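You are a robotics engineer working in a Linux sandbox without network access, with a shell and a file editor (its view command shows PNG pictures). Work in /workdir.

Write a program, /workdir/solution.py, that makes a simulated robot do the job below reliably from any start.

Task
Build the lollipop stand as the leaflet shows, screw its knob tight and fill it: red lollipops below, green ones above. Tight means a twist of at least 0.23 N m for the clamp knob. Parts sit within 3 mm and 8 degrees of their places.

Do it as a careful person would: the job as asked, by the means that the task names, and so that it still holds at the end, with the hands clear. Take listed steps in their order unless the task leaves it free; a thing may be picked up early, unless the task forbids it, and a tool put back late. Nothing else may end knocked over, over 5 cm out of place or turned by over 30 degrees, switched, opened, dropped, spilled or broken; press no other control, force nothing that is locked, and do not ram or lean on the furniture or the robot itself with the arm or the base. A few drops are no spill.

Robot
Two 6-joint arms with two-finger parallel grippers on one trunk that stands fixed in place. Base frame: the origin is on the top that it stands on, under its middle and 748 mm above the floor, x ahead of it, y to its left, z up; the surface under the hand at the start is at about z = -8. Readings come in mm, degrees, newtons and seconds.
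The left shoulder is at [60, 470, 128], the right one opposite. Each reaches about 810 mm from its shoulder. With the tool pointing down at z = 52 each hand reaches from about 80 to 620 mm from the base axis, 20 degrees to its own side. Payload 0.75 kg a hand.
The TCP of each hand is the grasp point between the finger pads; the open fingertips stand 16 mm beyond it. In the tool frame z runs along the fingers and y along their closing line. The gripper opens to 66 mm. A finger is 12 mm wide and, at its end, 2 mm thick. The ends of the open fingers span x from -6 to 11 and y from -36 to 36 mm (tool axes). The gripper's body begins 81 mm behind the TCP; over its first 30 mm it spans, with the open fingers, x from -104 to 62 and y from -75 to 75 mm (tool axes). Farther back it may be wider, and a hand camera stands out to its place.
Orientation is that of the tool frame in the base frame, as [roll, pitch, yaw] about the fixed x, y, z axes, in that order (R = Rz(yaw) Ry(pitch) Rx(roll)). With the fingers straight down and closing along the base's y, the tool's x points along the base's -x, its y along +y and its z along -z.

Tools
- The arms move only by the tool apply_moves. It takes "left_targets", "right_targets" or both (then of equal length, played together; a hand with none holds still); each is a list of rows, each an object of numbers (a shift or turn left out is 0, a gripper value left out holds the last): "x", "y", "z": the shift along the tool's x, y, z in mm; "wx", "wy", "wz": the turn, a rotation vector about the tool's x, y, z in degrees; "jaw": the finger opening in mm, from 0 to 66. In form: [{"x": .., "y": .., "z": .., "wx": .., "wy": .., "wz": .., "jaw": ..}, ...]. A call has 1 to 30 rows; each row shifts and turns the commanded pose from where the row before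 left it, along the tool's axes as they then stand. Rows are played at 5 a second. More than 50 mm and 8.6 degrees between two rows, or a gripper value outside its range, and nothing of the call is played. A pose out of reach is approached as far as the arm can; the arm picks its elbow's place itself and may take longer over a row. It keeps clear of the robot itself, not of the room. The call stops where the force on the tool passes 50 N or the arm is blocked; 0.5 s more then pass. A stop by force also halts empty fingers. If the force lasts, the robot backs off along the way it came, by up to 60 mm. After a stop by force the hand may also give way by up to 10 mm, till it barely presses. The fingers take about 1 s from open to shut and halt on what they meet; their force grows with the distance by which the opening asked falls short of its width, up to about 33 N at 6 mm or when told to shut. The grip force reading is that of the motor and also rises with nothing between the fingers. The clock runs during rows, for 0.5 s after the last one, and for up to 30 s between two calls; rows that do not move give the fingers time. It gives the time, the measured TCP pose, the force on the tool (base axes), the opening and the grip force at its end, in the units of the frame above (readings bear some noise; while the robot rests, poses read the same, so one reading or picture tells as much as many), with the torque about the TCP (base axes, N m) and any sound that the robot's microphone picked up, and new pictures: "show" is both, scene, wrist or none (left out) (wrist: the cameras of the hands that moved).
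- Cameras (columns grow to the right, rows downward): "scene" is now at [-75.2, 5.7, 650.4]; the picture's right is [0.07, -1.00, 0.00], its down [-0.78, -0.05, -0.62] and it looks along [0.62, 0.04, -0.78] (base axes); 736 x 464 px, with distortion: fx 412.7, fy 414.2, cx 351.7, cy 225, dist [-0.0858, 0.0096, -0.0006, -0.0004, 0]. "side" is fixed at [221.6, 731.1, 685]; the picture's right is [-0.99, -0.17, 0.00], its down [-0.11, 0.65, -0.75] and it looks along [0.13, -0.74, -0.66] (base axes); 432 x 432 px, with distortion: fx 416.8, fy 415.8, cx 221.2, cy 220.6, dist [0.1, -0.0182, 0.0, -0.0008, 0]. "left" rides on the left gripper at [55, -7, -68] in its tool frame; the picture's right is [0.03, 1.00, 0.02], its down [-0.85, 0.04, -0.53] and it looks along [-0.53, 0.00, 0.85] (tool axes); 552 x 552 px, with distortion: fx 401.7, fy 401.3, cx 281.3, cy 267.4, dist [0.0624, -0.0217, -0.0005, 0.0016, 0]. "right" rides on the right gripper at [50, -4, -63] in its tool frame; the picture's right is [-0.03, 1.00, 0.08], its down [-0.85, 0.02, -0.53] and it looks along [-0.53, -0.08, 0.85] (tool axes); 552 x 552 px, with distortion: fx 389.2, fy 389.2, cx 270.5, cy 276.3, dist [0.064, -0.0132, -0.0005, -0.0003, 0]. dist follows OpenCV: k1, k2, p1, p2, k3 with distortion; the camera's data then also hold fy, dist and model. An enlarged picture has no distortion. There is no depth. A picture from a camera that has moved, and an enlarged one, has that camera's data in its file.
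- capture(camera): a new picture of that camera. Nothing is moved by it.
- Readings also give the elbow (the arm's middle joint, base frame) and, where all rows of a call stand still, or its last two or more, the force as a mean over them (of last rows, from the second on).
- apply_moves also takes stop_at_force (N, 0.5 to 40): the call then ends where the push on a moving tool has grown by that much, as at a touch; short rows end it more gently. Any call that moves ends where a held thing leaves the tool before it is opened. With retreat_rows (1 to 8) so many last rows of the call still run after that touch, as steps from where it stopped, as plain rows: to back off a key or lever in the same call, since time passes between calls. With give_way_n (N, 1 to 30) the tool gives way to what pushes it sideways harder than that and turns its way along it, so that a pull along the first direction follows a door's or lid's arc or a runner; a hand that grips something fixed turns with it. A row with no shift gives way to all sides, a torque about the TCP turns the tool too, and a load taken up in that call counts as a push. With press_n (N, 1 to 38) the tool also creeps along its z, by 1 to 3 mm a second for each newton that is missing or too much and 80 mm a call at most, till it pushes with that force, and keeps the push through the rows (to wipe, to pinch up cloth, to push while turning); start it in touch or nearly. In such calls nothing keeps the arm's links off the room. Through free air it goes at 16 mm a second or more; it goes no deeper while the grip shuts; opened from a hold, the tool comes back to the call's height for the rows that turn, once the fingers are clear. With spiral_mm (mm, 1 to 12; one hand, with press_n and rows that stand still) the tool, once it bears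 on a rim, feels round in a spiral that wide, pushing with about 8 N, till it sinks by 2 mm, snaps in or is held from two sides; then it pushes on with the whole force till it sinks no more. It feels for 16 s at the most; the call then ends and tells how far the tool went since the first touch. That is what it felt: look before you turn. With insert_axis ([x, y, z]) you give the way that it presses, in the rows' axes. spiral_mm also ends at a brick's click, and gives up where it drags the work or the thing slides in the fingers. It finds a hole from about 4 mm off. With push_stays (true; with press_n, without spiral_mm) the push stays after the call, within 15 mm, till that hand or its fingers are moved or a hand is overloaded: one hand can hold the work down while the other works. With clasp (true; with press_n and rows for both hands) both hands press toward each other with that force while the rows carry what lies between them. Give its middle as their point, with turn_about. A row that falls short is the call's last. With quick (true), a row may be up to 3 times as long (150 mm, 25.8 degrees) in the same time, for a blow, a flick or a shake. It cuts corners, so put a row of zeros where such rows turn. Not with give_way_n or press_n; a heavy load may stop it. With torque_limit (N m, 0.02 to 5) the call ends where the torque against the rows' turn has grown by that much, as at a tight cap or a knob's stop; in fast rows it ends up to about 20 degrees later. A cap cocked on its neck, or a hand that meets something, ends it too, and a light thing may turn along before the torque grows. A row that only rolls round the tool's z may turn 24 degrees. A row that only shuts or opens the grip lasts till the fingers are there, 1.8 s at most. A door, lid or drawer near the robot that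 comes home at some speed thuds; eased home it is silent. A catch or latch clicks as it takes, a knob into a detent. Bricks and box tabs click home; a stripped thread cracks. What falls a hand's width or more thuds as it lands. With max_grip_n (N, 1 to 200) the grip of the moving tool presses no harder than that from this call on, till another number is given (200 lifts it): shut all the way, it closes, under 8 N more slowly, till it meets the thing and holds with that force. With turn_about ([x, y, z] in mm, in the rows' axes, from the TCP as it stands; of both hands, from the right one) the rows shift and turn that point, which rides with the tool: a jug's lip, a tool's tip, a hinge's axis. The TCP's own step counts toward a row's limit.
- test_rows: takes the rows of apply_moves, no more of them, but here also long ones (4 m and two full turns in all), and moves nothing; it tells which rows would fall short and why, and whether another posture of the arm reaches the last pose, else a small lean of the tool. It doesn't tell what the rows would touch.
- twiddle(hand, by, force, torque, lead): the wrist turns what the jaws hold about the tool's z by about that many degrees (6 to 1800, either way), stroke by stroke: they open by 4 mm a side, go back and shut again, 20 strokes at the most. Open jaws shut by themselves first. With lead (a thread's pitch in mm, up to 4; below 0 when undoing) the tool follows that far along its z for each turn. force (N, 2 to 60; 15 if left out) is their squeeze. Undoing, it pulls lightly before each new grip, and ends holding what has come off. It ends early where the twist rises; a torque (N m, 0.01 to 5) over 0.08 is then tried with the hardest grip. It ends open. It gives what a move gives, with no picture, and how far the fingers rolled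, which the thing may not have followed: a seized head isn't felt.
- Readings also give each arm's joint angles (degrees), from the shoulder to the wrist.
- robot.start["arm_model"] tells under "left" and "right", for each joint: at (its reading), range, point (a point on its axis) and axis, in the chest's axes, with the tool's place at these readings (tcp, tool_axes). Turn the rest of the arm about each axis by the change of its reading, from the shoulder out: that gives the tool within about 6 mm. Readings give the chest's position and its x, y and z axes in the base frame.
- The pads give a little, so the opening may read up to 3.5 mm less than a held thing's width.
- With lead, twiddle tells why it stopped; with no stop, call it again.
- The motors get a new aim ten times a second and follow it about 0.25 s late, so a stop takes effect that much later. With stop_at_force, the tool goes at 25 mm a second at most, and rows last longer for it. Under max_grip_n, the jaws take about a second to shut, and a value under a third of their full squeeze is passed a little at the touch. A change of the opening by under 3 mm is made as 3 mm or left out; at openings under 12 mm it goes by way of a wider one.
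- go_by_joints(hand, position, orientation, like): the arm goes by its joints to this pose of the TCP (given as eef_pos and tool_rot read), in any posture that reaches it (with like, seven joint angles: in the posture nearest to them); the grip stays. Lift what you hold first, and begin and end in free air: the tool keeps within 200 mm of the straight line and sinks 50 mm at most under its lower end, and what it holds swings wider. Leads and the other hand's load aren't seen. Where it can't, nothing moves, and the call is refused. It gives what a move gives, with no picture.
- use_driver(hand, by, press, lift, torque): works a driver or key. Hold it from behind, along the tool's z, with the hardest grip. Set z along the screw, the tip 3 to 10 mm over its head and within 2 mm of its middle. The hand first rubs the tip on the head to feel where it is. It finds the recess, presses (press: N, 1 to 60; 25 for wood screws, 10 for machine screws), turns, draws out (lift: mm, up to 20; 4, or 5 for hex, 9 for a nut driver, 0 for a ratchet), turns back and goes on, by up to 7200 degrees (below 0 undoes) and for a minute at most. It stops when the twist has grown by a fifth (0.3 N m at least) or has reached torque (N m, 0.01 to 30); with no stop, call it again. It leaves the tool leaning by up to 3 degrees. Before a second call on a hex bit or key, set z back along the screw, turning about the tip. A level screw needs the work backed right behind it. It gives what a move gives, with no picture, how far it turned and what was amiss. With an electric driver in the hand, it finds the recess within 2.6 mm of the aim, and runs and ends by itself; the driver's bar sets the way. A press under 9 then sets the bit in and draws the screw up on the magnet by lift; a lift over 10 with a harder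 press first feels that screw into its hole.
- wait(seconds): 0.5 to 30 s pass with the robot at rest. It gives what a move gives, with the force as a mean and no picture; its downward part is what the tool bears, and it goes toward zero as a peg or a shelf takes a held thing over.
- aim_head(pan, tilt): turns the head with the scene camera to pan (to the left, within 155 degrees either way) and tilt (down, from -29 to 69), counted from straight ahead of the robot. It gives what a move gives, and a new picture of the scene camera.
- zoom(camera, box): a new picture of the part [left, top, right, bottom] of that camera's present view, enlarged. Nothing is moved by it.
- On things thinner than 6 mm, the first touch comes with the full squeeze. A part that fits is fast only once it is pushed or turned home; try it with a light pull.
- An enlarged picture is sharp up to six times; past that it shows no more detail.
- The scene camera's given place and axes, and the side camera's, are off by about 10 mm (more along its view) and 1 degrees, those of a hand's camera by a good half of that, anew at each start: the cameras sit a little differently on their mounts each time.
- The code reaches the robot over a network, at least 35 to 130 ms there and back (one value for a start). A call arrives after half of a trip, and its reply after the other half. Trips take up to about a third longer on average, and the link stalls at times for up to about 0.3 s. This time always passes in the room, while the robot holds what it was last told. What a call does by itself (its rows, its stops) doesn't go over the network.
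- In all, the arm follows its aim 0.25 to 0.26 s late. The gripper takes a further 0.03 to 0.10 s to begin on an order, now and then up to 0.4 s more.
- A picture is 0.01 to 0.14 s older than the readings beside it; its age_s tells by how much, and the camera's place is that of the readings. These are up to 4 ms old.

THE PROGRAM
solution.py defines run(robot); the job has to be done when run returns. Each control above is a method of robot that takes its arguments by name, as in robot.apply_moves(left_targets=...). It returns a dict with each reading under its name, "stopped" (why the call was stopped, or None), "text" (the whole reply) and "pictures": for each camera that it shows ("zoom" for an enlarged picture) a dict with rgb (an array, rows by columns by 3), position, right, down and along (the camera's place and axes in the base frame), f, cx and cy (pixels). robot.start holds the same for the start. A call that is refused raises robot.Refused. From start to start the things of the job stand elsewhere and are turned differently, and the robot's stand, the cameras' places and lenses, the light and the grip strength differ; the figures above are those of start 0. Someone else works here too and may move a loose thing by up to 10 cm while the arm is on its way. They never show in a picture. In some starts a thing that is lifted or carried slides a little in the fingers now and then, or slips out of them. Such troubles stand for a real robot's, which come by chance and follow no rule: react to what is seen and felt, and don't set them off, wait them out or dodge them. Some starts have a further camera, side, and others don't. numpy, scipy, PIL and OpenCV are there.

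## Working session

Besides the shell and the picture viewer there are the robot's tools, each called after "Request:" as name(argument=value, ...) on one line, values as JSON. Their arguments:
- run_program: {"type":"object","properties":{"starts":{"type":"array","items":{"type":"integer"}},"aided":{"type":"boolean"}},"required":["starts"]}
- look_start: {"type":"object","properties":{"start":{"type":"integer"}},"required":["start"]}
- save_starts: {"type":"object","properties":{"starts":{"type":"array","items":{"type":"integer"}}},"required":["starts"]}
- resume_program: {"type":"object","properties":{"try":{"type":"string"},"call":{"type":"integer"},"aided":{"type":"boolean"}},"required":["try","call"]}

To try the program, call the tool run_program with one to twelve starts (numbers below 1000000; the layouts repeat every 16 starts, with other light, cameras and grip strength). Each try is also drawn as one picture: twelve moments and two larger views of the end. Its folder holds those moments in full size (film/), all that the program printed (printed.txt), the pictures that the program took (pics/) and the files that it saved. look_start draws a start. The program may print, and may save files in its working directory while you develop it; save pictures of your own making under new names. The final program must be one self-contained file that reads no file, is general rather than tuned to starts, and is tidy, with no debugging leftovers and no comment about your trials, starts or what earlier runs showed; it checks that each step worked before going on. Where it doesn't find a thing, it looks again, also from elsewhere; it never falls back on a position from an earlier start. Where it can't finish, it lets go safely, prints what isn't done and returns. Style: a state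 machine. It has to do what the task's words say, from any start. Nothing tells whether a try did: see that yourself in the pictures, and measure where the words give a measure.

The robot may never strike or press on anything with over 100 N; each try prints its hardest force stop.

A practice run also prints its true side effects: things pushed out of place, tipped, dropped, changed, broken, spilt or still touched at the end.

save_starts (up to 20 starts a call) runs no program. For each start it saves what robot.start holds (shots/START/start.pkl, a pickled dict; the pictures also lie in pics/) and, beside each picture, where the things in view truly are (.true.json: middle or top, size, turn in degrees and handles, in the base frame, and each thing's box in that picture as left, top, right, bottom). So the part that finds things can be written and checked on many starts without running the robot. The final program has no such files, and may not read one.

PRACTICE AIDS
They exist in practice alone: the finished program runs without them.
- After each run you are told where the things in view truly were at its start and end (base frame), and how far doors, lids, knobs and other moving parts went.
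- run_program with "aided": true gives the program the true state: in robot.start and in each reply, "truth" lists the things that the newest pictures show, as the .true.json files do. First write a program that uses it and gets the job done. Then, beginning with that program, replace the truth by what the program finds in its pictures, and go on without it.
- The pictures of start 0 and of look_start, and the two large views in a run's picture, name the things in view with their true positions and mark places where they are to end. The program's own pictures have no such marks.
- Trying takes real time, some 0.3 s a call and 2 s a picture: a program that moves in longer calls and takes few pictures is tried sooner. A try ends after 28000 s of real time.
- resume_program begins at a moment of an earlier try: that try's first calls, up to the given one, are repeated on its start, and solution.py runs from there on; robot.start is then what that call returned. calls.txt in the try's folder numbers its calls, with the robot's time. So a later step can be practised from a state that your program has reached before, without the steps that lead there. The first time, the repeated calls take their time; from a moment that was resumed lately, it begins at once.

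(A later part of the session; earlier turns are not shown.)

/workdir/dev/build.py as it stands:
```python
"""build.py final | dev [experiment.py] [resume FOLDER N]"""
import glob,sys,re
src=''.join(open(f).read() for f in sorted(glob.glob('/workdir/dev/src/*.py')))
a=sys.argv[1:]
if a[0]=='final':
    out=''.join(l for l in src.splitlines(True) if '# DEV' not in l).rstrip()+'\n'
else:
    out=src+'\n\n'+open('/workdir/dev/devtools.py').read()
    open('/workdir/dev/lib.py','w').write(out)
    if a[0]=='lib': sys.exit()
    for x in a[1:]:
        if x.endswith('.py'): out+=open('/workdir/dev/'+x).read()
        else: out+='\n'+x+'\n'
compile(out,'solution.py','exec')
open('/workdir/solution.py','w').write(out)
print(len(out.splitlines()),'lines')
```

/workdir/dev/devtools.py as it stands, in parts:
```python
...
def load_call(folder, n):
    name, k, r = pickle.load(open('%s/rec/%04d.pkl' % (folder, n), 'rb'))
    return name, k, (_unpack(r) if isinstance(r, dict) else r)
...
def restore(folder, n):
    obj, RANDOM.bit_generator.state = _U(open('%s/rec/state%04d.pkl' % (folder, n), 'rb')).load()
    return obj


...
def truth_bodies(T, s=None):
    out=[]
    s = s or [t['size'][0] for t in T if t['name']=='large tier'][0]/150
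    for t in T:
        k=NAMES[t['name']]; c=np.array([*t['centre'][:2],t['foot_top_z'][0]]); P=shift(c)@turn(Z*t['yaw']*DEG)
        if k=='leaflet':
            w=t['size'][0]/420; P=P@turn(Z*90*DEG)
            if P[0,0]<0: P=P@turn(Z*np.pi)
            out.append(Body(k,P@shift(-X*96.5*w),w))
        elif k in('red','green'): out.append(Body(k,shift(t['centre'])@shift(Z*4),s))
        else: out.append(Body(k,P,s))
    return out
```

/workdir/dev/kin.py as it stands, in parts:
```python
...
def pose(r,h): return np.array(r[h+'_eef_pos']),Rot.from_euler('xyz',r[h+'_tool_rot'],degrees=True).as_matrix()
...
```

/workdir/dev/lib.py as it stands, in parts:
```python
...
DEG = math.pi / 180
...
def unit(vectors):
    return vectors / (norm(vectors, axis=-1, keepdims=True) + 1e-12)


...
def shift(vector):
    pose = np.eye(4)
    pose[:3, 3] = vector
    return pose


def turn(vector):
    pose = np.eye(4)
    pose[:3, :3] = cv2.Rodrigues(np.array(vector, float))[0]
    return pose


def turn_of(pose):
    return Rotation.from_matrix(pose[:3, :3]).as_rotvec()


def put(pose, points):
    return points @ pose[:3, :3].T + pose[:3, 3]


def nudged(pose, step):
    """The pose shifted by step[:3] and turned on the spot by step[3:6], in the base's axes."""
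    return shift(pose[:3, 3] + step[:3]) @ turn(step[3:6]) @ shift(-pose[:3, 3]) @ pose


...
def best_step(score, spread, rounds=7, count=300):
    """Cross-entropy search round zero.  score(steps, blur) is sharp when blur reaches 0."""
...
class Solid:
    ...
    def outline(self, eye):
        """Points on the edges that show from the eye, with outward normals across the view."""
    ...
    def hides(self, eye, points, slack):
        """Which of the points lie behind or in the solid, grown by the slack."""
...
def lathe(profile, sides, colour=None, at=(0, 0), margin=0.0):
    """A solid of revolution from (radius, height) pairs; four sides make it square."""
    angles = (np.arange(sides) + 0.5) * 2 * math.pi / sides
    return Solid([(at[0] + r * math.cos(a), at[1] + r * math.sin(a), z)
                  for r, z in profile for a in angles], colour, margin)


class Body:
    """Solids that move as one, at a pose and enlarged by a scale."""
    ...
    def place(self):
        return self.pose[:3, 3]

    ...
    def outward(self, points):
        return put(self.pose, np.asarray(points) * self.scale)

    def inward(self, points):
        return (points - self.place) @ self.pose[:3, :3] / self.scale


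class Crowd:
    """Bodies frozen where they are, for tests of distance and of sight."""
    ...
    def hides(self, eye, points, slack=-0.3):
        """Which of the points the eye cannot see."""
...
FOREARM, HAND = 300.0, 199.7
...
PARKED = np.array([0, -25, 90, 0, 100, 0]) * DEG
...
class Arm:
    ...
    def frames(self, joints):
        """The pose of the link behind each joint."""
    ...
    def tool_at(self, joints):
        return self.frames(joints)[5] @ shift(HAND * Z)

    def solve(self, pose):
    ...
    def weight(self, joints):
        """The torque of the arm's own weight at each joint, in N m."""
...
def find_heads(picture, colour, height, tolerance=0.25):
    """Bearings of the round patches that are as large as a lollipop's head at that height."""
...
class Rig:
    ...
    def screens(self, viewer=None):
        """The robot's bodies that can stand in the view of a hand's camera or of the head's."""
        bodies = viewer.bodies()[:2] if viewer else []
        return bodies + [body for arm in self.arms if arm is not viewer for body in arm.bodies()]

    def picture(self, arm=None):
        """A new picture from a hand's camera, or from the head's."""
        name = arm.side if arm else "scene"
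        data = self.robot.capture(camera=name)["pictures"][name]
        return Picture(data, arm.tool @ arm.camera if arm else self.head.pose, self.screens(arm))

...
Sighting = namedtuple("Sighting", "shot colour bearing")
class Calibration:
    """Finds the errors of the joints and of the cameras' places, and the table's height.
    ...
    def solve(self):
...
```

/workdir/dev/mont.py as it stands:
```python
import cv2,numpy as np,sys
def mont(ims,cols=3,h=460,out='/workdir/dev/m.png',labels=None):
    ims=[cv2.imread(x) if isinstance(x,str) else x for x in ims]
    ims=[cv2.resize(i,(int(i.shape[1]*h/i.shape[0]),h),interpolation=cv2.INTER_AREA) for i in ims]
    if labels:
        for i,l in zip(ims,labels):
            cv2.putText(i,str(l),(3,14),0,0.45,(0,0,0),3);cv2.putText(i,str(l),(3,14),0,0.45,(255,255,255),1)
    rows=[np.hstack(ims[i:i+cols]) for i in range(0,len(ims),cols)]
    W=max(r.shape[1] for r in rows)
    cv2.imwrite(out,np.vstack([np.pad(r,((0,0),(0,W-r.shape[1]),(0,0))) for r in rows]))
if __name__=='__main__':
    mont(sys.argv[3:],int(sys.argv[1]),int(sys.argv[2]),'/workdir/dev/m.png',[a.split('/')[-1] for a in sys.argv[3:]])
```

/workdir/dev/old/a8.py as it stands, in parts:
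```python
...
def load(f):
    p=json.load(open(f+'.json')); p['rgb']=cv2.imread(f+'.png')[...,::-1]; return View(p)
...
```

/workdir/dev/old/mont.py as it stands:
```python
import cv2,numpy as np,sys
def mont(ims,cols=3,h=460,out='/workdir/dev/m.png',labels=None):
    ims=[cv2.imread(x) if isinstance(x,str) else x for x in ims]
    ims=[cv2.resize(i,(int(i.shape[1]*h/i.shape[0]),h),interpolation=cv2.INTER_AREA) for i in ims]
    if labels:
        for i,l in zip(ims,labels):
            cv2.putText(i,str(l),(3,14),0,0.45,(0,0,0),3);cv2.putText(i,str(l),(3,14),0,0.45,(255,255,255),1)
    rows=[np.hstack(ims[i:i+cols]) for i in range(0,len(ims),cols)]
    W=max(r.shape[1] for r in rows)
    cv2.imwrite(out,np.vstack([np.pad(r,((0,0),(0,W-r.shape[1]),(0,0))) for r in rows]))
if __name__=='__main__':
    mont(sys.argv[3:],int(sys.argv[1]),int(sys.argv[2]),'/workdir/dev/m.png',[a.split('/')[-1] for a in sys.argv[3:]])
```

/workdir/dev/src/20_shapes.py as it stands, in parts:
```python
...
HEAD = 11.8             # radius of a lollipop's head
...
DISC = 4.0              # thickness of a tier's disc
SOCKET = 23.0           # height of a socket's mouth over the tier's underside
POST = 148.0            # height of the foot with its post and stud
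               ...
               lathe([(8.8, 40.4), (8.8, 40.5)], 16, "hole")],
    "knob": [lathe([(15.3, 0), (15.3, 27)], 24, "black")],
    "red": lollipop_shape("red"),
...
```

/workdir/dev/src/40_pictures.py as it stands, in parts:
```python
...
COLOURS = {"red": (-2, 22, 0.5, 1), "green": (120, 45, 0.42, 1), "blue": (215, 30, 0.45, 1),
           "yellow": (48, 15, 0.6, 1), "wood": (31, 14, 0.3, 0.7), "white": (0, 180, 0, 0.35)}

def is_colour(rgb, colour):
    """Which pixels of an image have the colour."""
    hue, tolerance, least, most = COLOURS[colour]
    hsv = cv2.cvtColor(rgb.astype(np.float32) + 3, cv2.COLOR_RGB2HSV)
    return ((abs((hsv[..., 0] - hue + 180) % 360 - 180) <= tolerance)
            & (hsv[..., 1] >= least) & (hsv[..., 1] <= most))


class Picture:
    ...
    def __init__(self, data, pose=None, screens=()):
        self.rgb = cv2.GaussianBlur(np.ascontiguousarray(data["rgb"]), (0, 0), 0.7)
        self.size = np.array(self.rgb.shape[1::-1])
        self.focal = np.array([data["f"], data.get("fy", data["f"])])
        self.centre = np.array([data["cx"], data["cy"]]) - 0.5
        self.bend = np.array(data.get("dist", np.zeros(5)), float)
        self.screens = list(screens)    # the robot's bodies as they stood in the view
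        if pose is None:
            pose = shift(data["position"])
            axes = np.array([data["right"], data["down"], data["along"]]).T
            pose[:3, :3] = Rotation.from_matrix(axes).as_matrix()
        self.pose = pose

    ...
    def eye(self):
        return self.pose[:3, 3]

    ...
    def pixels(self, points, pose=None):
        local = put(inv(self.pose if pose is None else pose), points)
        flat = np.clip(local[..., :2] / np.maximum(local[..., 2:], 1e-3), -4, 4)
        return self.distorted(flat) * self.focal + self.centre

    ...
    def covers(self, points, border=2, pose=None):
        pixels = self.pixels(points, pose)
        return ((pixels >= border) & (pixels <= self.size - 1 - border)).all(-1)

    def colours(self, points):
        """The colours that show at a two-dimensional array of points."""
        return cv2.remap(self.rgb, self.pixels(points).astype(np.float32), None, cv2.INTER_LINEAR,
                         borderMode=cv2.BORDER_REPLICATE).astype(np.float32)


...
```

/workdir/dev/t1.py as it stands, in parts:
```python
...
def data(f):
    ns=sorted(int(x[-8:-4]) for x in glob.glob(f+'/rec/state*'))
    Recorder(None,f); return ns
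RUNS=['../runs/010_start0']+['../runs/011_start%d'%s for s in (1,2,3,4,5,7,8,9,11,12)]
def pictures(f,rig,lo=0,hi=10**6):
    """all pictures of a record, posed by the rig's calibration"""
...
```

```bash
cd /workdir/dev && cat > src/45_fit.py <<'E'
# -------------------------------------------------------------- fitting bodies to pictures

Edges = namedtuple("Edges", "points normals offsets worth pixel")


def edges_near(body, picture, reach, around):
    """For each visible point of the body's outline, the picture's best edges within reach."""
    solids = [solid for solid in body.solids if solid.colour]
    outlines = [solid.outline(body.inward(picture.eye)) for solid in solids]
    points, normals, outer = (np.concatenate(column) for column in zip(*outlines))
    colours = np.repeat([solid.colour for solid in solids], [len(part[0]) for part in outlines])
    points, normals = body.outward(points), normals @ body.pose[:3, :3].T
    keep = picture.shows(points, around) & ~Crowd([body]).hides(picture.eye, points)
    if keep.sum() < 4:
        return None
    points, normals, outer, colours = points[keep], normals[keep], outer[keep], colours[keep]
    pixel = max(norm(points.mean(0) - picture.eye) / picture.focal[0], 0.25)
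    count = math.ceil(2 * reach / pixel) + 5
    offsets = np.arange(-count, count + 1) * pixel / 2
    rgb = picture.colours(points[:, None] + offsets[:, None] * normals[:, None])
    change = np.log(rgb[:, 4:] + 15) - np.log(rgb[:, :-4] + 15)
    strength = norm(change, axis=2)
    peaks = (strength[:, 3:-3] > strength[:, 2:-4]) & (strength[:, 3:-3] >= strength[:, 4:-2])
    worth = peaks * (1 - np.exp(-(strength[:, 3:-3] / 0.16) ** 1.5))
    for colour in set(colours):
        rows = colours == colour
        if colour in ("hole", "black"):
            fitting = (change[rows, 3:-3].sum(2) > 0) | ~outer[rows, None]
        else:
            fitting = is_colour(rgb[rows, :-10], colour)
        worth[rows] *= np.where(fitting, 1, 0.2)
    best = np.argsort(-worth, axis=1)[:, :5]
    return Edges(points, normals, offsets[best + 5], np.take_along_axis(worth, best, 1),
                 np.full(len(points), pixel))


def fit(body, pictures, around, slide, swing, grow=0.0):
    """The body moved to where its outline lies on the pictures' edges, and the share that does.

    slide and swing are the expected errors along and about the base's axes, in mm and degrees;
    grow is that of the scale.  The crowd around may hide parts of the body."""
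    spread = np.r_[slide * np.ones(3), swing * np.ones(3) * DEG, grow]
    size = max(norm(solid.corners, axis=1).max() for solid in body.solids) * body.scale
    gone, share = np.zeros(7), 0.0
    for part in (1, 0.25):
        reach = min(2.2 * part * (spread[:3].max() + spread[3:].max() * size) + 1, 60)
        found = [edges_near(body, picture, reach, around) for picture in pictures]
        if not any(found):
            return body, 0.0
        points, normals, offsets, worth, pixel = map(np.concatenate, zip(*filter(None, found)))
        levers = points - body.place
        slopes = np.c_[normals, np.cross(levers, normals), (levers * normals).sum(1)]
        sharp = (0.45 + 0.6 * pixel)[:, None]

        def support(steps, blur):
            misses = offsets - (steps @ slopes.T)[..., None]
            return worth / (1 + (misses / (sharp + blur * reach / 6)) ** 2) ** 2

        def score(steps, blur):
            unlikely = (((steps + gone) / (spread + 1e-9)) ** 2).sum(-1)
            return support(steps, blur).max(-1).mean(-1) - 0.002 * unlikely

        step = best_step(score, spread, 6, 150) if part == 1 else np.zeros(7)
        for _ in range(6):
            weights = support(step, 0) / sharp ** 2 / 4
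            scaled = slopes * spread
            stiffness = scaled.T @ (scaled * weights.sum(1, keepdims=True)) + np.eye(7)
            pull = scaled.T @ (weights * offsets).sum(1) - gone / (spread + 1e-9)
            step = spread * np.linalg.solve(stiffness, pull)
        share = support(step, 0).max(-1).mean()
        gone = gone + step
        body = Body(body.kind, nudged(body.pose, step), body.scale * (1 + step[6]))
    return body, share


def best_fit(bodies, *arguments):
    return max((fit(body, *arguments) for body in bodies), key=lambda result: result[1])


E
python3 - <<'E'
s=open('src/40_pictures.py').read()
s=s.replace('''    def colours(self, points):''','''    def shows(self, points, around):
        """Which of the points are in the picture, hidden neither by the robot nor by the crowd."""
        return (self.covers(points) & ~self.screens.hides(self.eye, points, 2)
                & ~around.hides(self.eye, points))

    def colours(self, points):''')
s=s.replace("self.screens = list(screens)    #","self.screens = Crowd(screens)   #")
s=s.replace('''"white": (0, 180, 0, 0.35)}''','''"white": (0, 180, 0, 0.35),
           "metal": (0, 180, 0, 0.6)}''')
open('src/40_pictures.py','w').write(s)
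E
cat >> devtools.py <<'E'
def overlay(p, bodies, crop=None, size=None, dots=True):
    im=np.ascontiguousarray(p.rgb[...,::-1]); k=1; o=np.zeros(2)
    if crop is not None:
        c,r=crop; u=p.pixels(np.asarray(c,float)); w=r*p.focal[0]/max(put(inv(p.pose),np.asarray(c,float))[2],1); k=size/2/w; o=u-w
        im=cv2.warpAffine(im,np.array([[k,0,-k*o[0]],[0,k,-k*o[1]]]),(size,size),flags=cv2.INTER_CUBIC)
    else: im=im.copy()
    C=Crowd(bodies)
    for b in bodies if dots else []:
        for s in b.solids:
            if not s.colour: continue
            P=b.outward(s.outline(b.inward(p.eye))[0]); P=P[~C.hides(p.eye,P)]
            for u in (p.pixels(P)-o)*k:
                if abs(u).max()<3000: cv2.circle(im,tuple(np.round(u*8).astype(int)),7,(255,255,0) if s.colour!='blue' else (0,255,255),-1,cv2.LINE_AA,3)
    return im


E
cat > t2.py <<'E'
from t1 import *
from mont import mont
NONE=Crowd([])
def setup(f):
    ns=data(f); rig=restore(f,ns[1]); P=pictures(f,rig,ns[0]+1); T=load_call(f,0)[2]['truth']; B=truth_bodies(T)
    for b in B:
        if b.kind not in('red','green'): b.pose[2,3]=rig.level
    return rig,P,T,B,ns
def near(P,b,n=2):
    z=[p for p in P if p.name=='zoom' and p.covers(b.place)]; z.sort(key=lambda p:norm(p.pixels(b.place)-p.size/2)/p.focal[0])
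    w=[p for p in P if p.arm and p.shows(b.place[None]+10*Z,NONE)[0]]; w.sort(key=lambda p:norm(p.eye-b.place))
    return z[:1]+w[:n-1]
if __name__=='__main__':
  ims=[]
  for f in RUNS:
    rig,P,T,B,ns=setup(f); o=[]
    for b in B:
        if b.kind in('large tier','small tier','sleeve','knob'):
            V=near(P,b); t=time.time(); c,sh=fit(b,V,NONE,(3,3,1),(0,0,5*('tier' in b.kind)),0.03); t=time.time()-t
            o.append('%s %s y%.1f s%.3f q%.2f'%(b.kind[:2],(c.place-b.place).round(1),turn_of(c.pose@inv(b.pose))[2]/DEG,c.scale/b.scale,sh))
            if f[-2:] in('t4',): ims+=[overlay(p,[c],(c.place+15*Z,dict(la=85,sm=52,sl=30,kn=26)[b.kind[:2]]),470) for p in V]
    print(f[-2:],' | '.join(o),'%.2f'%t)
  mont(ims,4,470)
E
python3 build.py lib; python3 t2.py
```

```text
t0 la [ 1.5 -1.3  0.3] y0.1 s1.001 q0.62 | sm [ 0.8 -0.9  0.7] y-0.3 s0.996 q0.55 | sl [-0.5 -1.1 -0.4] y-0.0 s1.013 q0.75 | kn [ 0.1 -2.3  0.1] y0.0 s0.957 q0.52 0.02
t1 la [ 2.4  1.2 -1.1] y0.1 s1.007 q0.53 | sm [-0.  -0.1 -1.5] y-0.6 s0.998 q0.58 | sl [-3.4 -0.1 -1.5] y0.0 s1.007 q0.60 | kn [-2.7 -1.4 -1.8] y0.0 s0.929 q0.45 0.02
t2 la [-3.3  0.4 -1. ] y0.1 s0.996 q0.54 | sm [-0.7  0.4 -1.7] y-0.1 s1.000 q0.51 | sl [-0.7  0.6 -1.5] y-0.0 s1.009 q0.71 | kn [-3.2 -0.4 -0.9] y0.0 s0.945 q0.40 0.02
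t3 la [5.7 0.1 0.7] y-0.8 s0.999 q0.63 | sm [ 2.3 -1.4  1.2] y-1.0 s0.993 q0.56 | sl [ 2.8 -0.9  0.2] y-0.0 s1.017 q0.77 | kn [ 3.2 -3.7 -1.3] y0.0 s0.947 q0.44 0.02
t4 la [0.9 0.2 1.1] y0.0 s0.998 q0.61 | sm [1.5 0.1 0.6] y-0.3 s0.995 q0.52 | sl [ 1.7  0.4 -0.5] y0.0 s1.008 q0.64 | kn [ 1.5  0.6 -1.5] y-0.0 s0.925 q0.48 0.02
t5 la [-3.7  2.8 -0.5] y0.9 s1.006 q0.57 | sm [2.1 5.1 0.1] y0.8 s0.997 q0.61 | sl [ 5.1  0.1 -0.7] y-0.0 s1.014 q0.61 | kn [ 1.5  1.  -1.4] y0.0 s0.947 q0.40 0.02
t7 la [-8.4 -0.3 -0.3] y0.1 s0.997 q0.45 | sm [-3.9  1.3 -0.2] y0.3 s0.991 q0.56 | sl [-0.7  2.4 -1.2] y0.0 s1.004 q0.64 | kn [-4.7  0.3 -0.6] y-0.0 s0.935 q0.42 0.02
t8 la [-3.4  2.2 -0.9] y-0.0 s1.008 q0.55 | sm [-2.6  2.8 -0.7] y0.8 s0.997 q0.59 | sl [-0.1  0.1 -2. ] y0.0 s1.016 q0.78 | kn [-3.5  1.7 -0.9] y0.0 s0.943 q0.46 0.02
t9 la [-5.3  0.6 -1. ] y0.5 s0.999 q0.54 | sm [-5.   0.9 -0.5] y0.1 s0.995 q0.61 | sl [-5.8  0.7 -0.3] y0.0 s1.008 q0.71 | kn [-6.1  0.3 -1.1] y0.0 s0.921 q0.42 0.02
11 la [ 4.  -0.3  0.9] y-0.8 s0.995 q0.62 | sm [ 1.6 -1.3  1.2] y0.1 s0.991 q0.61 | sl [ 3.1 -0.8 -0.1] y0.0 s1.017 q0.67 | kn [-0.3 -0.4 -0.6] y-0.0 s0.938 q0.43 0.02
12 la [-4.8 -1.6 -0.7] y-0.2 s1.000 q0.55 | sm [-4.4 -1.  -0.2] y0.2 s0.994 q0.59 | sl [-5.  -2.3 -0.7] y0.0 s1.011 q0.58 | kn [-3.1 -1.7 -0.8] y0.0 s0.989 q0.33 0.02
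```

View /workdir/dev/m.png

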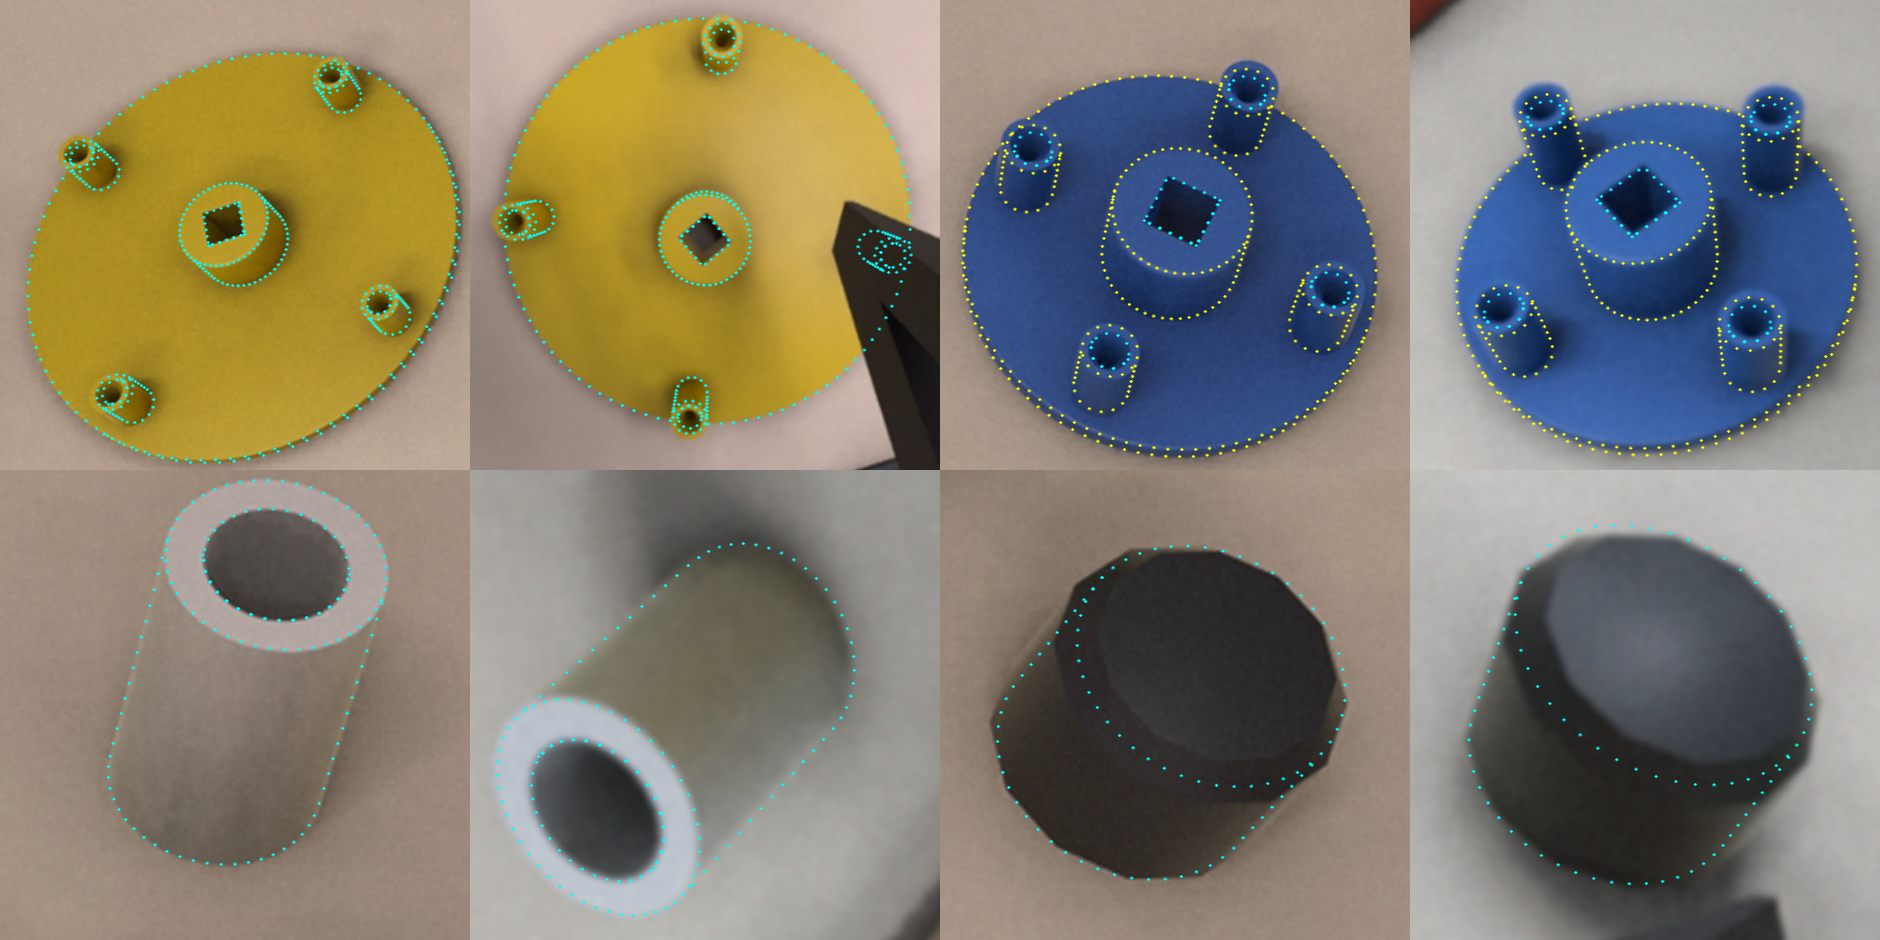

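```bash
cd /workdir/dev && python3 - <<'E'
s=open('src/20_shapes.py').read()
s=s.replace("SOCKET = 23.0 ","SOCKET = 27.0 ").replace("lathe([(15.3, 0), (15.3, 27)], 24","lathe([(15.3, 0), (15.3, 20), (12.5, 27)], 24")
open('src/20_shapes.py','w').write(s)
E
python3 build.py lib; cat > t3.py <<'E'
from t2 import *
from scipy.optimize import least_squares
out={}
for f in RUNS:
    rig,P,T,B,ns=setup(f); c=restore(f,ns[0]); B0=truth_bodies(T); z0=T[0]['foot_top_z'][0]; sc=B0[0].scale
    # true head camera from the parts
    obs=[]
    for b,b0 in zip(B,B0):
        if b.kind in('large tier','small tier','sleeve','knob'):
            g,sh=fit(b,near(P,b,1),NONE,(4,4,0),(0,0,5*('tier' in b.kind)),0.01)
            obs.append((b0.place+13*Z,unit(put(inv(rig.head.pose),g.place+13*Z))))
    W,Bv=map(np.array,zip(*obs)); sg=np.r_[[10]*3,[DEG]*3]
    r=least_squares(lambda x:np.r_[((unit(put(inv(nudged(c.rig.head.pose,x*sg)),W))-Bv)*700/0.4).ravel(),x],np.zeros(6))
    keep={}
    old=Calibration.refine
    def ref(s,*a):
        u,e=old(s,*a); keep['u']=u; keep['i']=(norm(s.misses(u),axis=2)+a[2]).argmin(1); keep['e']=e; return u,e
    for p in P:
        if p.arm:
            for col in('red','green'): c.sightings+=[Sighting(len(c.shots),col,b) for b in find_heads(p,col,rig.level+HEAD)]
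            c.shots.append((c.rig.arms[rig.arms.index(p.arm)],p.read))
    H=c.rig.head.pose; C=[a.camera for a in c.rig.arms]
    Calibration.refine=ref; c.solve(); Calibration.refine=old; u=keep['u']
    out[f]=dict(H=H,C=C,W=W,Bv=Bv,z0=z0,sc=sc,u=u,M=c.marks+u[31:].reshape(-1,3)+u[30]*Z,shots=[(c.rig.arms.index(a),q,a.weight(q)) for a,q in c.shots[1:]],S=[(s.shot,i,s.bearing) for s,i,e in zip(c.sightings,keep['i'],keep['e']) if e<0.5*DEG])
    print(f[-2:],'true head',r.x*[10,10,10,1,1,1],'res',abs(r.fun[:-6]).max()*0.4,'BA',u[:3],u[3:6]/DEG)
pickle.dump(out,open('ba.pkl','wb'))
E
python3 t3.py; cat > t4.py <<'E'
from t2 import *
D=pickle.load(open('ba.pkl','rb')); rig=setup(RUNS[0])[0]
def solve(d,sag=0,back=0,gain=0,foc=0,base=0,anchor=False):
    n=len(d['M']); on=abs(d['M'][:,2]-np.median(d['M'][:,2]))<2
    sp=np.r_[[10]*3,[DEG]*3,([3*DEG]*6+[5]*3+[.5*DEG]*3+[sag*DEG]*6+[back*DEG]*6+[gain]*6+[foc]+[base*DEG]*2)*2,6,np.c_[[20]*n,[20]*n,np.where(on,.4,15)].ravel()]
    x=0*sp; x[:6]=d['u'][:6]; x[6:18]=d['u'][6:18]; x[39:51]=d['u'][18:30]
    sh,li,be=map(np.array,zip(*d['S'])); M=d['M'].copy(); M[on,2]=M[on,2].mean()
    def res(x):
        C=[nudged(d['H'],x[:6])]
        for a,q,g in d['shots']:
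            o=x[6+33*a:39+33*a]; A=rig.arms[a]; C.append(shift(A.shoulder)@turn([o[31],o[32],0])@shift(-A.shoulder)@A.tool_at(q+o[:6]+o[12:18]*g+o[18:24]*np.tanh(g/.05)+o[24:30]*(q-PARKED))@nudged(d['C'][a],o[6:12]))
        m=M+x[73:].reshape(-1,3)+x[72]*Z
        F=[0]+[x[36+33*a] for a,_,_ in d['shots']]
        b=np.array([unit(put(inv(c),m)*[1+f,1+f,1]) for c,f in zip(C,F)])
        return (b[sh,li]-be)[:,:2],(unit(put(inv(C[0]),d['W']))-d['Bv'])[:,:2]*700,m[on,2].mean()-HEAD*d['sc']-d['z0']
    act=np.nonzero(sp)[0]
    for it in range(4):
        r=res(x); w=np.where(sh==0,3,1)/(1+(norm(r[0],axis=1)/(.2*DEG))**2)/(.04*DEG)
        flat=lambda r:np.r_[(r[0]*w[:,None]).ravel(),r[1].ravel()/.5*anchor,r[2]/.5*anchor]
        r0=flat(r); J=np.array([(flat(res(x+np.eye(len(x))[i]*sp[i]/1000))-r0)*1000 for i in act]).T
        A=J.T@J+np.eye(len(act)); x[act]-=sp[act]*np.linalg.solve(A,J.T@r0+x[act]/sp[act])
    r=res(x); sd=np.sqrt(np.diag(inv(A)))*sp[act]
    return x,np.sqrt((np.minimum(norm(r[0],axis=1),.15*DEG)**2).mean())/DEG*100,abs(r[1]).max(),r[2],sd[-3]
for f,d in D.items():
    o=''
    for k in (dict(),dict(anchor=True),dict(sag=1),dict(back=1),dict(gain=.01),dict(foc=.01),dict(base=1)):
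        x,*e=solve(d,**k); o+=' | %s %.1f e%.1f z%.1f s%.1f'%(''.join(k)[:4],*e)
        if 'sag' in k: sg=np.r_[x[19:23],x[52:56]]/DEG
    print(f[-2:],o,sg)
E
python3 t4.py
```

```text
t0 true head [-3.81  4.03  2.92  0.54 -0.09  0.26] res 0.3749783258344144 BA [-0.16  3.99  4.54] [0.54 0.17 0.06]
t1 true head [-4.6   5.67  3.91  0.31 -0.76  0.04] res 0.4223082363743469 BA [-5.01  6.47  4.42] [ 0.41 -0.71 -0.37]
t2 true head [ 2.37 -6.97 -4.54 -0.49  0.31  0.86] res 0.28639094252188857 BA [-2.46 -5.89 -5.97] [-0.59  0.09  1.  ]
t3 true head [ -1.3    4.78 -14.8    1.01  -0.09   0.14] res 0.2885757851071452 BA [  6.7   -0.65 -14.05] [ 1.54  0.34 -0.23]
t4 true head [-6.55  6.37  9.69 -1.3   0.57 -0.43] res 0.3061836942369611 BA [-5.34  2.04  8.66] [-0.94  0.51 -0.28]
t5 true head [ 2.85 -8.14 11.57  0.35 -0.66 -0.38] res 0.24174140183839954 BA [  2.93 -11.13   8.89] [ 0.33 -0.93  0.54]
t7 true head [ 7.02  9.87  2.51 -0.25 -0.63  0.46] res 0.280809679654237 BA [0.55 1.11 1.8 ] [ 0.17 -0.85  1.34]
t8 true head [ 3.38 -8.94 -8.37 -0.3   0.23  0.32] res 0.6564869983774022 BA [-2.71 -8.48 -9.99] [-0.4  -0.05  0.67]
t9 true head [ 1.84  1.14 -2.53  0.76  0.76  0.15] res 0.17280383888681333 BA [-6.14 -2.94 -4.12] [1.08 0.51 0.33]
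11 true head [  9.74   2.39 -19.23   0.57  -1.56   0.52] res 0.5666446036401374 BA [ 17.97  -1.3  -17.5 ] [ 0.86 -1.09  0.39]
12 true head [ 7.12 -2.02 -0.65 -0.24  0.44  1.56] res 0.3224708790234454 BA [-0.35 -5.02 -2.77] [-0.2   0.11  1.66]
t0  |  6.3 e1.6 z0.9 s0.2 | anch 6.3 e1.3 z0.6 s0.2 | sag 5.6 e1.7 z0.9 s0.3 | back 6.0 e1.5 z1.0 s0.2 | gain 5.6 e2.3 z0.4 s0.3 | foc 6.2 e1.6 z0.8 s0.2 | base 6.0 e1.0 z0.7 s0.3 [-0.02 -0.1  -0.03  0.03  0.01 -0.   -0.13 -0.14]
t1  |  7.0 e3.1 z0.7 s0.3 | anch 7.1 e2.2 z0.7 s0.3 | sag 5.9 e3.3 z-1.4 s0.3 | back 6.7 e3.2 z0.3 s0.3 | gain 5.6 e2.6 z-0.7 s0.4 | foc 6.7 e3.2 z0.7 s0.3 | base 6.4 e4.0 z0.6 s0.3 [-0.03 -0.06  0.1   0.13 -0.03 -0.07  0.3   0.24]
t2  |  6.7 e2.8 z0.8 s0.2 | anch 6.7 e2.3 z0.8 s0.1 | sag 6.0 e3.0 z-1.2 s0.2 | back 6.4 e3.0 z0.3 s0.2 | gain 6.0 e2.1 z0.8 s0.2 | foc 6.7 e2.8 z0.8 s0.2 | base 6.6 e3.0 z0.3 s0.2 [-0.03  0.04  0.14  0.17 -0.02 -0.02  0.13  0.21]
t3  |  7.4 e5.0 z-2.2 s0.2 | anch 7.7 e3.9 z-2.0 s0.2 | sag 6.4 e4.8 z-2.9 s0.2 | back 6.8 e5.3 z-1.5 s0.2 | gain 5.9 e5.7 z-2.0 s0.2 | foc 7.3 e5.0 z-2.2 s0.2 | base 7.0 e5.8 z-0.2 s0.3 [-0.04 -0.06  0.01  0.   -0.04 -0.04 -0.06  0.01]
t4  |  4.6 e1.7 z-0.7 s0.1 | anch 4.7 e1.4 z-0.7 s0.1 | sag 4.3 e1.8 z-0.5 s0.2 | back 4.5 e1.7 z-0.8 s0.1 | gain 4.3 e2.0 z-0.6 s0.2 | foc 4.6 e1.7 z-0.9 s0.1 | base 4.6 e1.6 z-0.6 s0.3 [-0.01 -0.07 -0.08  0.03  0.    0.02 -0.11 -0.02]
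t5  |  6.4 e4.5 z-0.8 s0.2 | anch 6.6 e3.4 z-0.8 s0.2 | sag 5.2 e4.9 z1.3 s0.2 | back 6.1 e4.5 z-0.2 s0.2 | gain 5.3 e4.3 z-0.4 s0.3 | foc 6.4 e4.5 z-0.8 s0.2 | base 5.1 e4.7 z1.1 s0.3 [-0.01 -0.02 -0.37 -0.24 -0.02  0.06  0.01 -0.15]
t7  |  7.5 e6.3 z0.6 s0.2 | anch 7.7 e4.9 z0.9 s0.2 | sag 6.4 e6.1 z3.3 s0.3 | back 7.5 e6.1 z1.0 s0.2 | gain 6.7 e6.8 z2.1 s0.3 | foc 7.5 e6.3 z0.5 s0.2 | base 7.4 e6.9 z0.4 s0.3 [ 0.07  0.03  0.01 -0.26  0.01  0.01 -0.29 -0.31]
t8  |  5.9 e4.1 z-0.3 s0.2 | anch 6.1 e2.1 z-0.0 s0.2 | sag 4.9 e3.7 z-1.3 s0.3 | back 5.7 e4.0 z-0.0 s0.2 | gain 4.6 e3.6 z-0.6 s0.3 | foc 5.9 e4.2 z-0.4 s0.2 | base 5.5 e3.6 z1.2 s0.3 [-0.05 -0.03 -0.38 -0.25 -0.04 -0.04 -0.06  0.08]
t9  |  5.8 e4.9 z1.0 s0.2 | anch 6.1 e3.9 z1.7 s0.3 | sag 5.7 e4.8 z0.9 s0.3 | back 5.7 e4.8 z1.1 s0.3 | gain 5.5 e5.0 z1.0 s0.3 | foc 5.8 e4.9 z1.0 s0.2 | base 5.2 e4.9 z1.0 s0.2 [ 0.01  0.04 -0.11 -0.04 -0.    0.01  0.04  0.01]
11  |  7.2 e3.4 z-0.9 s0.2 | anch 7.4 e2.3 z-1.1 s0.2 | sag 6.9 e3.7 z0.1 s0.2 | back 7.0 e3.4 z-0.3 s0.2 | gain 7.0 e3.4 z-0.0 s0.2 | foc 7.1 e3.3 z-1.0 s0.2 | base 7.1 e3.7 z0.2 s0.2 [-0.    0.02 -0.18 -0.16  0.   -0.07 -0.1   0.09]
12  |  7.2 e4.4 z0.2 s0.3 | anch 7.6 e2.0 z-0.0 s0.3 | sag 6.2 e5.0 z-1.0 s0.5 | back 6.9 e4.2 z0.4 s0.4 | gain 6.5 e5.1 z0.7 s0.5 | foc 7.2 e4.4 z0.1 s0.3 | base 6.5 e3.9 z1.8 s0.4 [ 0.03 -0.03 -0.17  0.11 -0.03 -0.07  0.3   0.51]
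```

```bash
cd /workdir/dev && cat > t4.py <<'E'
from t2 import *
D=pickle.load(open('ba.pkl','rb')); rig=setup(RUNS[0])[0]
def solve(d,sag=0,back=0,gain=0,foc=0,base=0,pos=0,link=0,anchor=True):
    n=len(d['M']); on=abs(d['M'][:,2]-np.median(d['M'][:,2]))<2; K=40
    sp=np.r_[[10]*3,[DEG]*3,([3*DEG]*6+[5]*3+[.5*DEG]*3+[sag*DEG]*6+[back*DEG]*6+[gain]*6+[foc]+[base*DEG]*2+[pos]*3+[link]*4)*2,6,np.c_[[20]*n,[20]*n,np.where(on,.4,15)].ravel()]
    x=0*sp; x[:6]=d['u'][:6]; x[6:18]=d['u'][6:18]; x[6+K:18+K]=d['u'][18:30]
    sh,li,be=map(np.array,zip(*d['S'])); M=d['M'].copy(); M[on,2]=M[on,2].mean()
    def res(x):
        C=[nudged(d['H'],x[:6])]
        for a,q,g in d['shots']:
            o=x[6+K*a:6+K+K*a]; A=rig.arms[a]; F=A.frames(q+o[:6]+o[12:18]*g+o[18:24]*np.tanh(g/.05)+o[24:30]*(q-PARKED))
            e=F[1][:3,2]*o[36]+F[2][:3,:3]@o[37:40]
            C.append(shift(A.shoulder+o[33:36]+e)@turn([o[31],o[32],0])@shift(-A.shoulder)@F[5]@shift(HAND*Z)@nudged(d['C'][a],o[6:12]))
        m=M+x[7+2*K:].reshape(-1,3)+x[6+2*K]*Z
        F=[0]+[x[36+K*a] for a,_,_ in d['shots']]
        b=np.array([unit(put(inv(c),m)*[1+f,1+f,1]) for c,f in zip(C,F)])
        return (b[sh,li]-be)[:,:2],(unit(put(inv(C[0]),d['W']))-d['Bv'])[:,:2]*700,m[on,2].mean()-HEAD*d['sc']-d['z0']
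    act=np.nonzero(sp)[0]
    for it in range(4):
        r=res(x); w=np.where(sh==0,3,1)/(1+(norm(r[0],axis=1)/(.2*DEG))**2)/(.04*DEG)
        flat=lambda r:np.r_[(r[0]*w[:,None]).ravel(),r[1].ravel()/.5*anchor,r[2]/.5*anchor]
        r0=flat(r); J=np.array([(flat(res(x+np.eye(len(x))[i]*sp[i]/1000))-r0)*1000 for i in act]).T
        A=J.T@J+np.eye(len(act)); x[act]-=sp[act]*np.linalg.solve(A,J.T@r0+x[act]/sp[act])
    r=res(x)
    return x,np.sqrt((np.minimum(norm(r[0],axis=1),.15*DEG)**2).mean())/DEG*100,abs(r[1]).max(),r[2]
if __name__=='__main__':
  for f,d in D.items():
    o=''
    for k in (dict(pos=4),dict(pos=4,link=2),dict(pos=4,sag=.3),dict(pos=4,back=.3),dict(pos=4,gain=.01),dict(pos=4,base=.5),dict(pos=4,base=.5,link=2,sag=.3,back=.3,gain=.01,foc=.01)):
        x,*e=solve(d,**k); o+=' | %s %.1f e%.1f z%.1f'%(''.join(k)[3:7],*e)
        if len(k)==1: sg=np.r_[x[39:42],x[79:82]]
    print(f[-2:],o,sg.round(1))
E
python3 t4.py
```

```text
t0  |  6.1 e0.5 z0.3 | link 5.8 e0.5 z0.1 | sag 5.6 e0.5 z0.3 | back 5.9 e0.5 z0.2 | gain 5.6 e0.5 z-0.1 | base 5.9 e0.6 z0.3 | base 4.8 e0.5 z-0.0 [-1.7  0.3 -2.2  1.1  0.7  0.9]
t1  |  5.6 e0.5 z0.4 | link 5.2 e0.4 z0.1 | sag 4.8 e0.5 z0.3 | back 5.3 e0.4 z0.4 | gain 5.1 e0.5 z0.4 | base 5.0 e0.5 z0.4 | base 3.8 e0.4 z0.0 [-2.8 -2.5 -0.6  3.9  1.  -0.4]
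t2  |  5.9 e0.5 z0.3 | link 5.8 e0.4 z0.1 | sag 5.7 e0.5 z0.3 | back 5.7 e0.5 z0.3 | gain 5.8 e0.5 z0.3 | base 5.9 e0.4 z0.3 | base 5.3 e0.4 z0.0 [ 3.7 -1.7 -1.7  1.4  0.5 -0.3]
t3  |  6.2 e1.3 z0.3 | link 5.8 e1.0 z-0.0 | sag 5.8 e1.3 z0.2 | back 5.6 e1.4 z0.4 | gain 5.8 e1.3 z0.2 | base 6.0 e1.0 z0.3 | base 4.5 e0.7 z-0.0 [-7.  -2.9  0.9  0.8  0.9  1.9]
t4  |  4.6 e0.5 z-0.1 | link 4.5 e0.5 z-0.0 | sag 4.3 e0.5 z-0.0 | back 4.5 e0.5 z-0.1 | gain 4.3 e0.5 z0.0 | base 4.5 e0.5 z-0.1 | base 3.9 e0.4 z-0.0 [-1.4 -0.6  0.4 -1.8 -1.   0.8]
t5  |  5.8 e0.4 z0.0 | link 5.2 e0.4 z-0.0 | sag 5.2 e0.4 z0.0 | back 5.7 e0.4 z-0.0 | gain 5.3 e0.7 z-0.3 | base 5.0 e0.4 z-0.0 | base 3.8 e0.4 z-0.0 [ 4.4  0.7  2.  -9.3  1.8 -3. ]
t7  |  6.6 e0.5 z-0.2 | link 6.4 e0.6 z0.0 | sag 6.0 e0.4 z-0.0 | back 6.4 e0.6 z-0.2 | gain 6.2 e0.7 z-0.3 | base 6.2 e0.6 z-0.2 | base 4.6 e0.6 z0.0 [10.6  2.9 -1.3 -1.5 -0.2 -0.3]
t8  |  5.3 e0.6 z0.1 | link 4.8 e0.6 z0.0 | sag 4.7 e0.7 z0.0 | back 5.1 e0.6 z0.0 | gain 4.6 e0.6 z0.0 | base 5.1 e0.6 z0.1 | base 3.4 e0.6 z0.1 [ 5.  -1.5  3.   0.1  0.6 -0.5]
t9  |  5.7 e0.3 z0.1 | link 5.5 e0.4 z0.1 | sag 5.5 e0.4 z0.0 | back 5.6 e0.3 z0.1 | gain 5.4 e0.4 z-0.0 | base 5.0 e0.3 z0.1 | base 4.5 e0.4 z0.1 [ 6.2  0.1  0.8  5.  -0.6 -1.2]
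11  |  7.3 e1.0 z0.1 | link 7.1 e0.9 z0.0 | sag 6.9 e1.0 z0.1 | back 7.0 e1.0 z0.1 | gain 7.0 e0.9 z-0.1 | base 7.1 e1.0 z0.2 | base 6.5 e0.9 z0.0 [-4.9  0.3  0.7 -1.4  0.1  1.2]
12  |  6.9 e0.6 z0.1 | link 6.5 e0.5 z0.1 | sag 6.2 e0.6 z0.2 | back 6.6 e0.6 z0.1 | gain 6.4 e0.5 z0.1 | base 6.5 e0.6 z0.3 | base 5.4 e0.5 z0.1 [ 4.3  2.4  3.6  3.8  1.8 -1.5]
```

```bash
cd /workdir/dev && python3 - <<'E'
s=open('t4.py').read()
s=s.replace("anchor=True):","anchor=False,test=None):")
s=s.replace("/(.04*DEG)\n","/(.04*DEG)*~test(sh)\n")
s=s.replace("        return (b[sh,li]-be)","        res.d=norm(np.array(C)[sh,:3,3]-m[li],axis=1)\n        return (b[sh,li]-be)")
s=s[:s.index("    return x,np.sqrt")]+'''    return (norm(r[0],axis=1)*res.d)[test(sh)]
for name,test in (('looks',lambda sh:sh>28),('half',lambda sh:(sh>28)&(sh%2==0))):
  for k in (dict(),dict(pos=4),dict(pos=4,base=.3),dict(pos=4,base=.3,link=1.5),dict(pos=4,base=.3,sag=.15),dict(pos=4,base=.3,link=1.5,gain=.005),dict(pos=4,base=.3,link=1.5,sag=.15,back=.1),dict(pos=4,base=.3,link=1.5,sag=.15,back=.1,gain=.005,foc=.003)):
    E=np.concatenate([solve(d,test=test,**k) for d in D.values()]); print(name,k,np.percentile(E,[50,75,90,97]))
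'''
open('t5.py','w').write(s)
E
python3 t5.py
```

```text
looks {} [0.65 0.97 1.33 1.71]
looks {'pos': 4} [0.63 0.86 1.15 1.56]
looks {'pos': 4, 'base': 0.3} [0.57 0.85 1.14 1.44]
looks {'pos': 4, 'base': 0.3, 'link': 1.5} [0.63 0.94 1.27 1.66]
looks {'pos': 4, 'base': 0.3, 'sag': 0.15} [0.61 0.91 1.36 1.83]
looks {'pos': 4, 'base': 0.3, 'link': 1.5, 'gain': 0.005} [0.81 1.09 1.61 2.  ]
looks {'pos': 4, 'base': 0.3, 'link': 1.5, 'sag': 0.15, 'back': 0.1} [0.74 1.18 1.6  2.1 ]
looks {'pos': 4, 'base': 0.3, 'link': 1.5, 'sag': 0.15, 'back': 0.1, 'gain': 0.005, 'foc': 0.003} [0.78 1.25 1.87 2.72]
half {} [0.61 0.81 1.15 1.47]
half {'pos': 4} [0.59 0.83 1.07 1.41]
half {'pos': 4, 'base': 0.3} [0.52 0.72 0.98 1.26]
half {'pos': 4, 'base': 0.3, 'link': 1.5} [0.55 0.73 1.02 1.29]
half {'pos': 4, 'base': 0.3, 'sag': 0.15} [0.54 0.82 1.25 1.77]
half {'pos': 4, 'base': 0.3, 'link': 1.5, 'gain': 0.005} [0.58 0.84 1.23 1.69]
half {'pos': 4, 'base': 0.3, 'link': 1.5, 'sag': 0.15, 'back': 0.1} [0.52 0.85 1.26 1.59]
half {'pos': 4, 'base': 0.3, 'link': 1.5, 'sag': 0.15, 'back': 0.1, 'gain': 0.005, 'foc': 0.003} [0.61 0.92 1.41 1.71]
```

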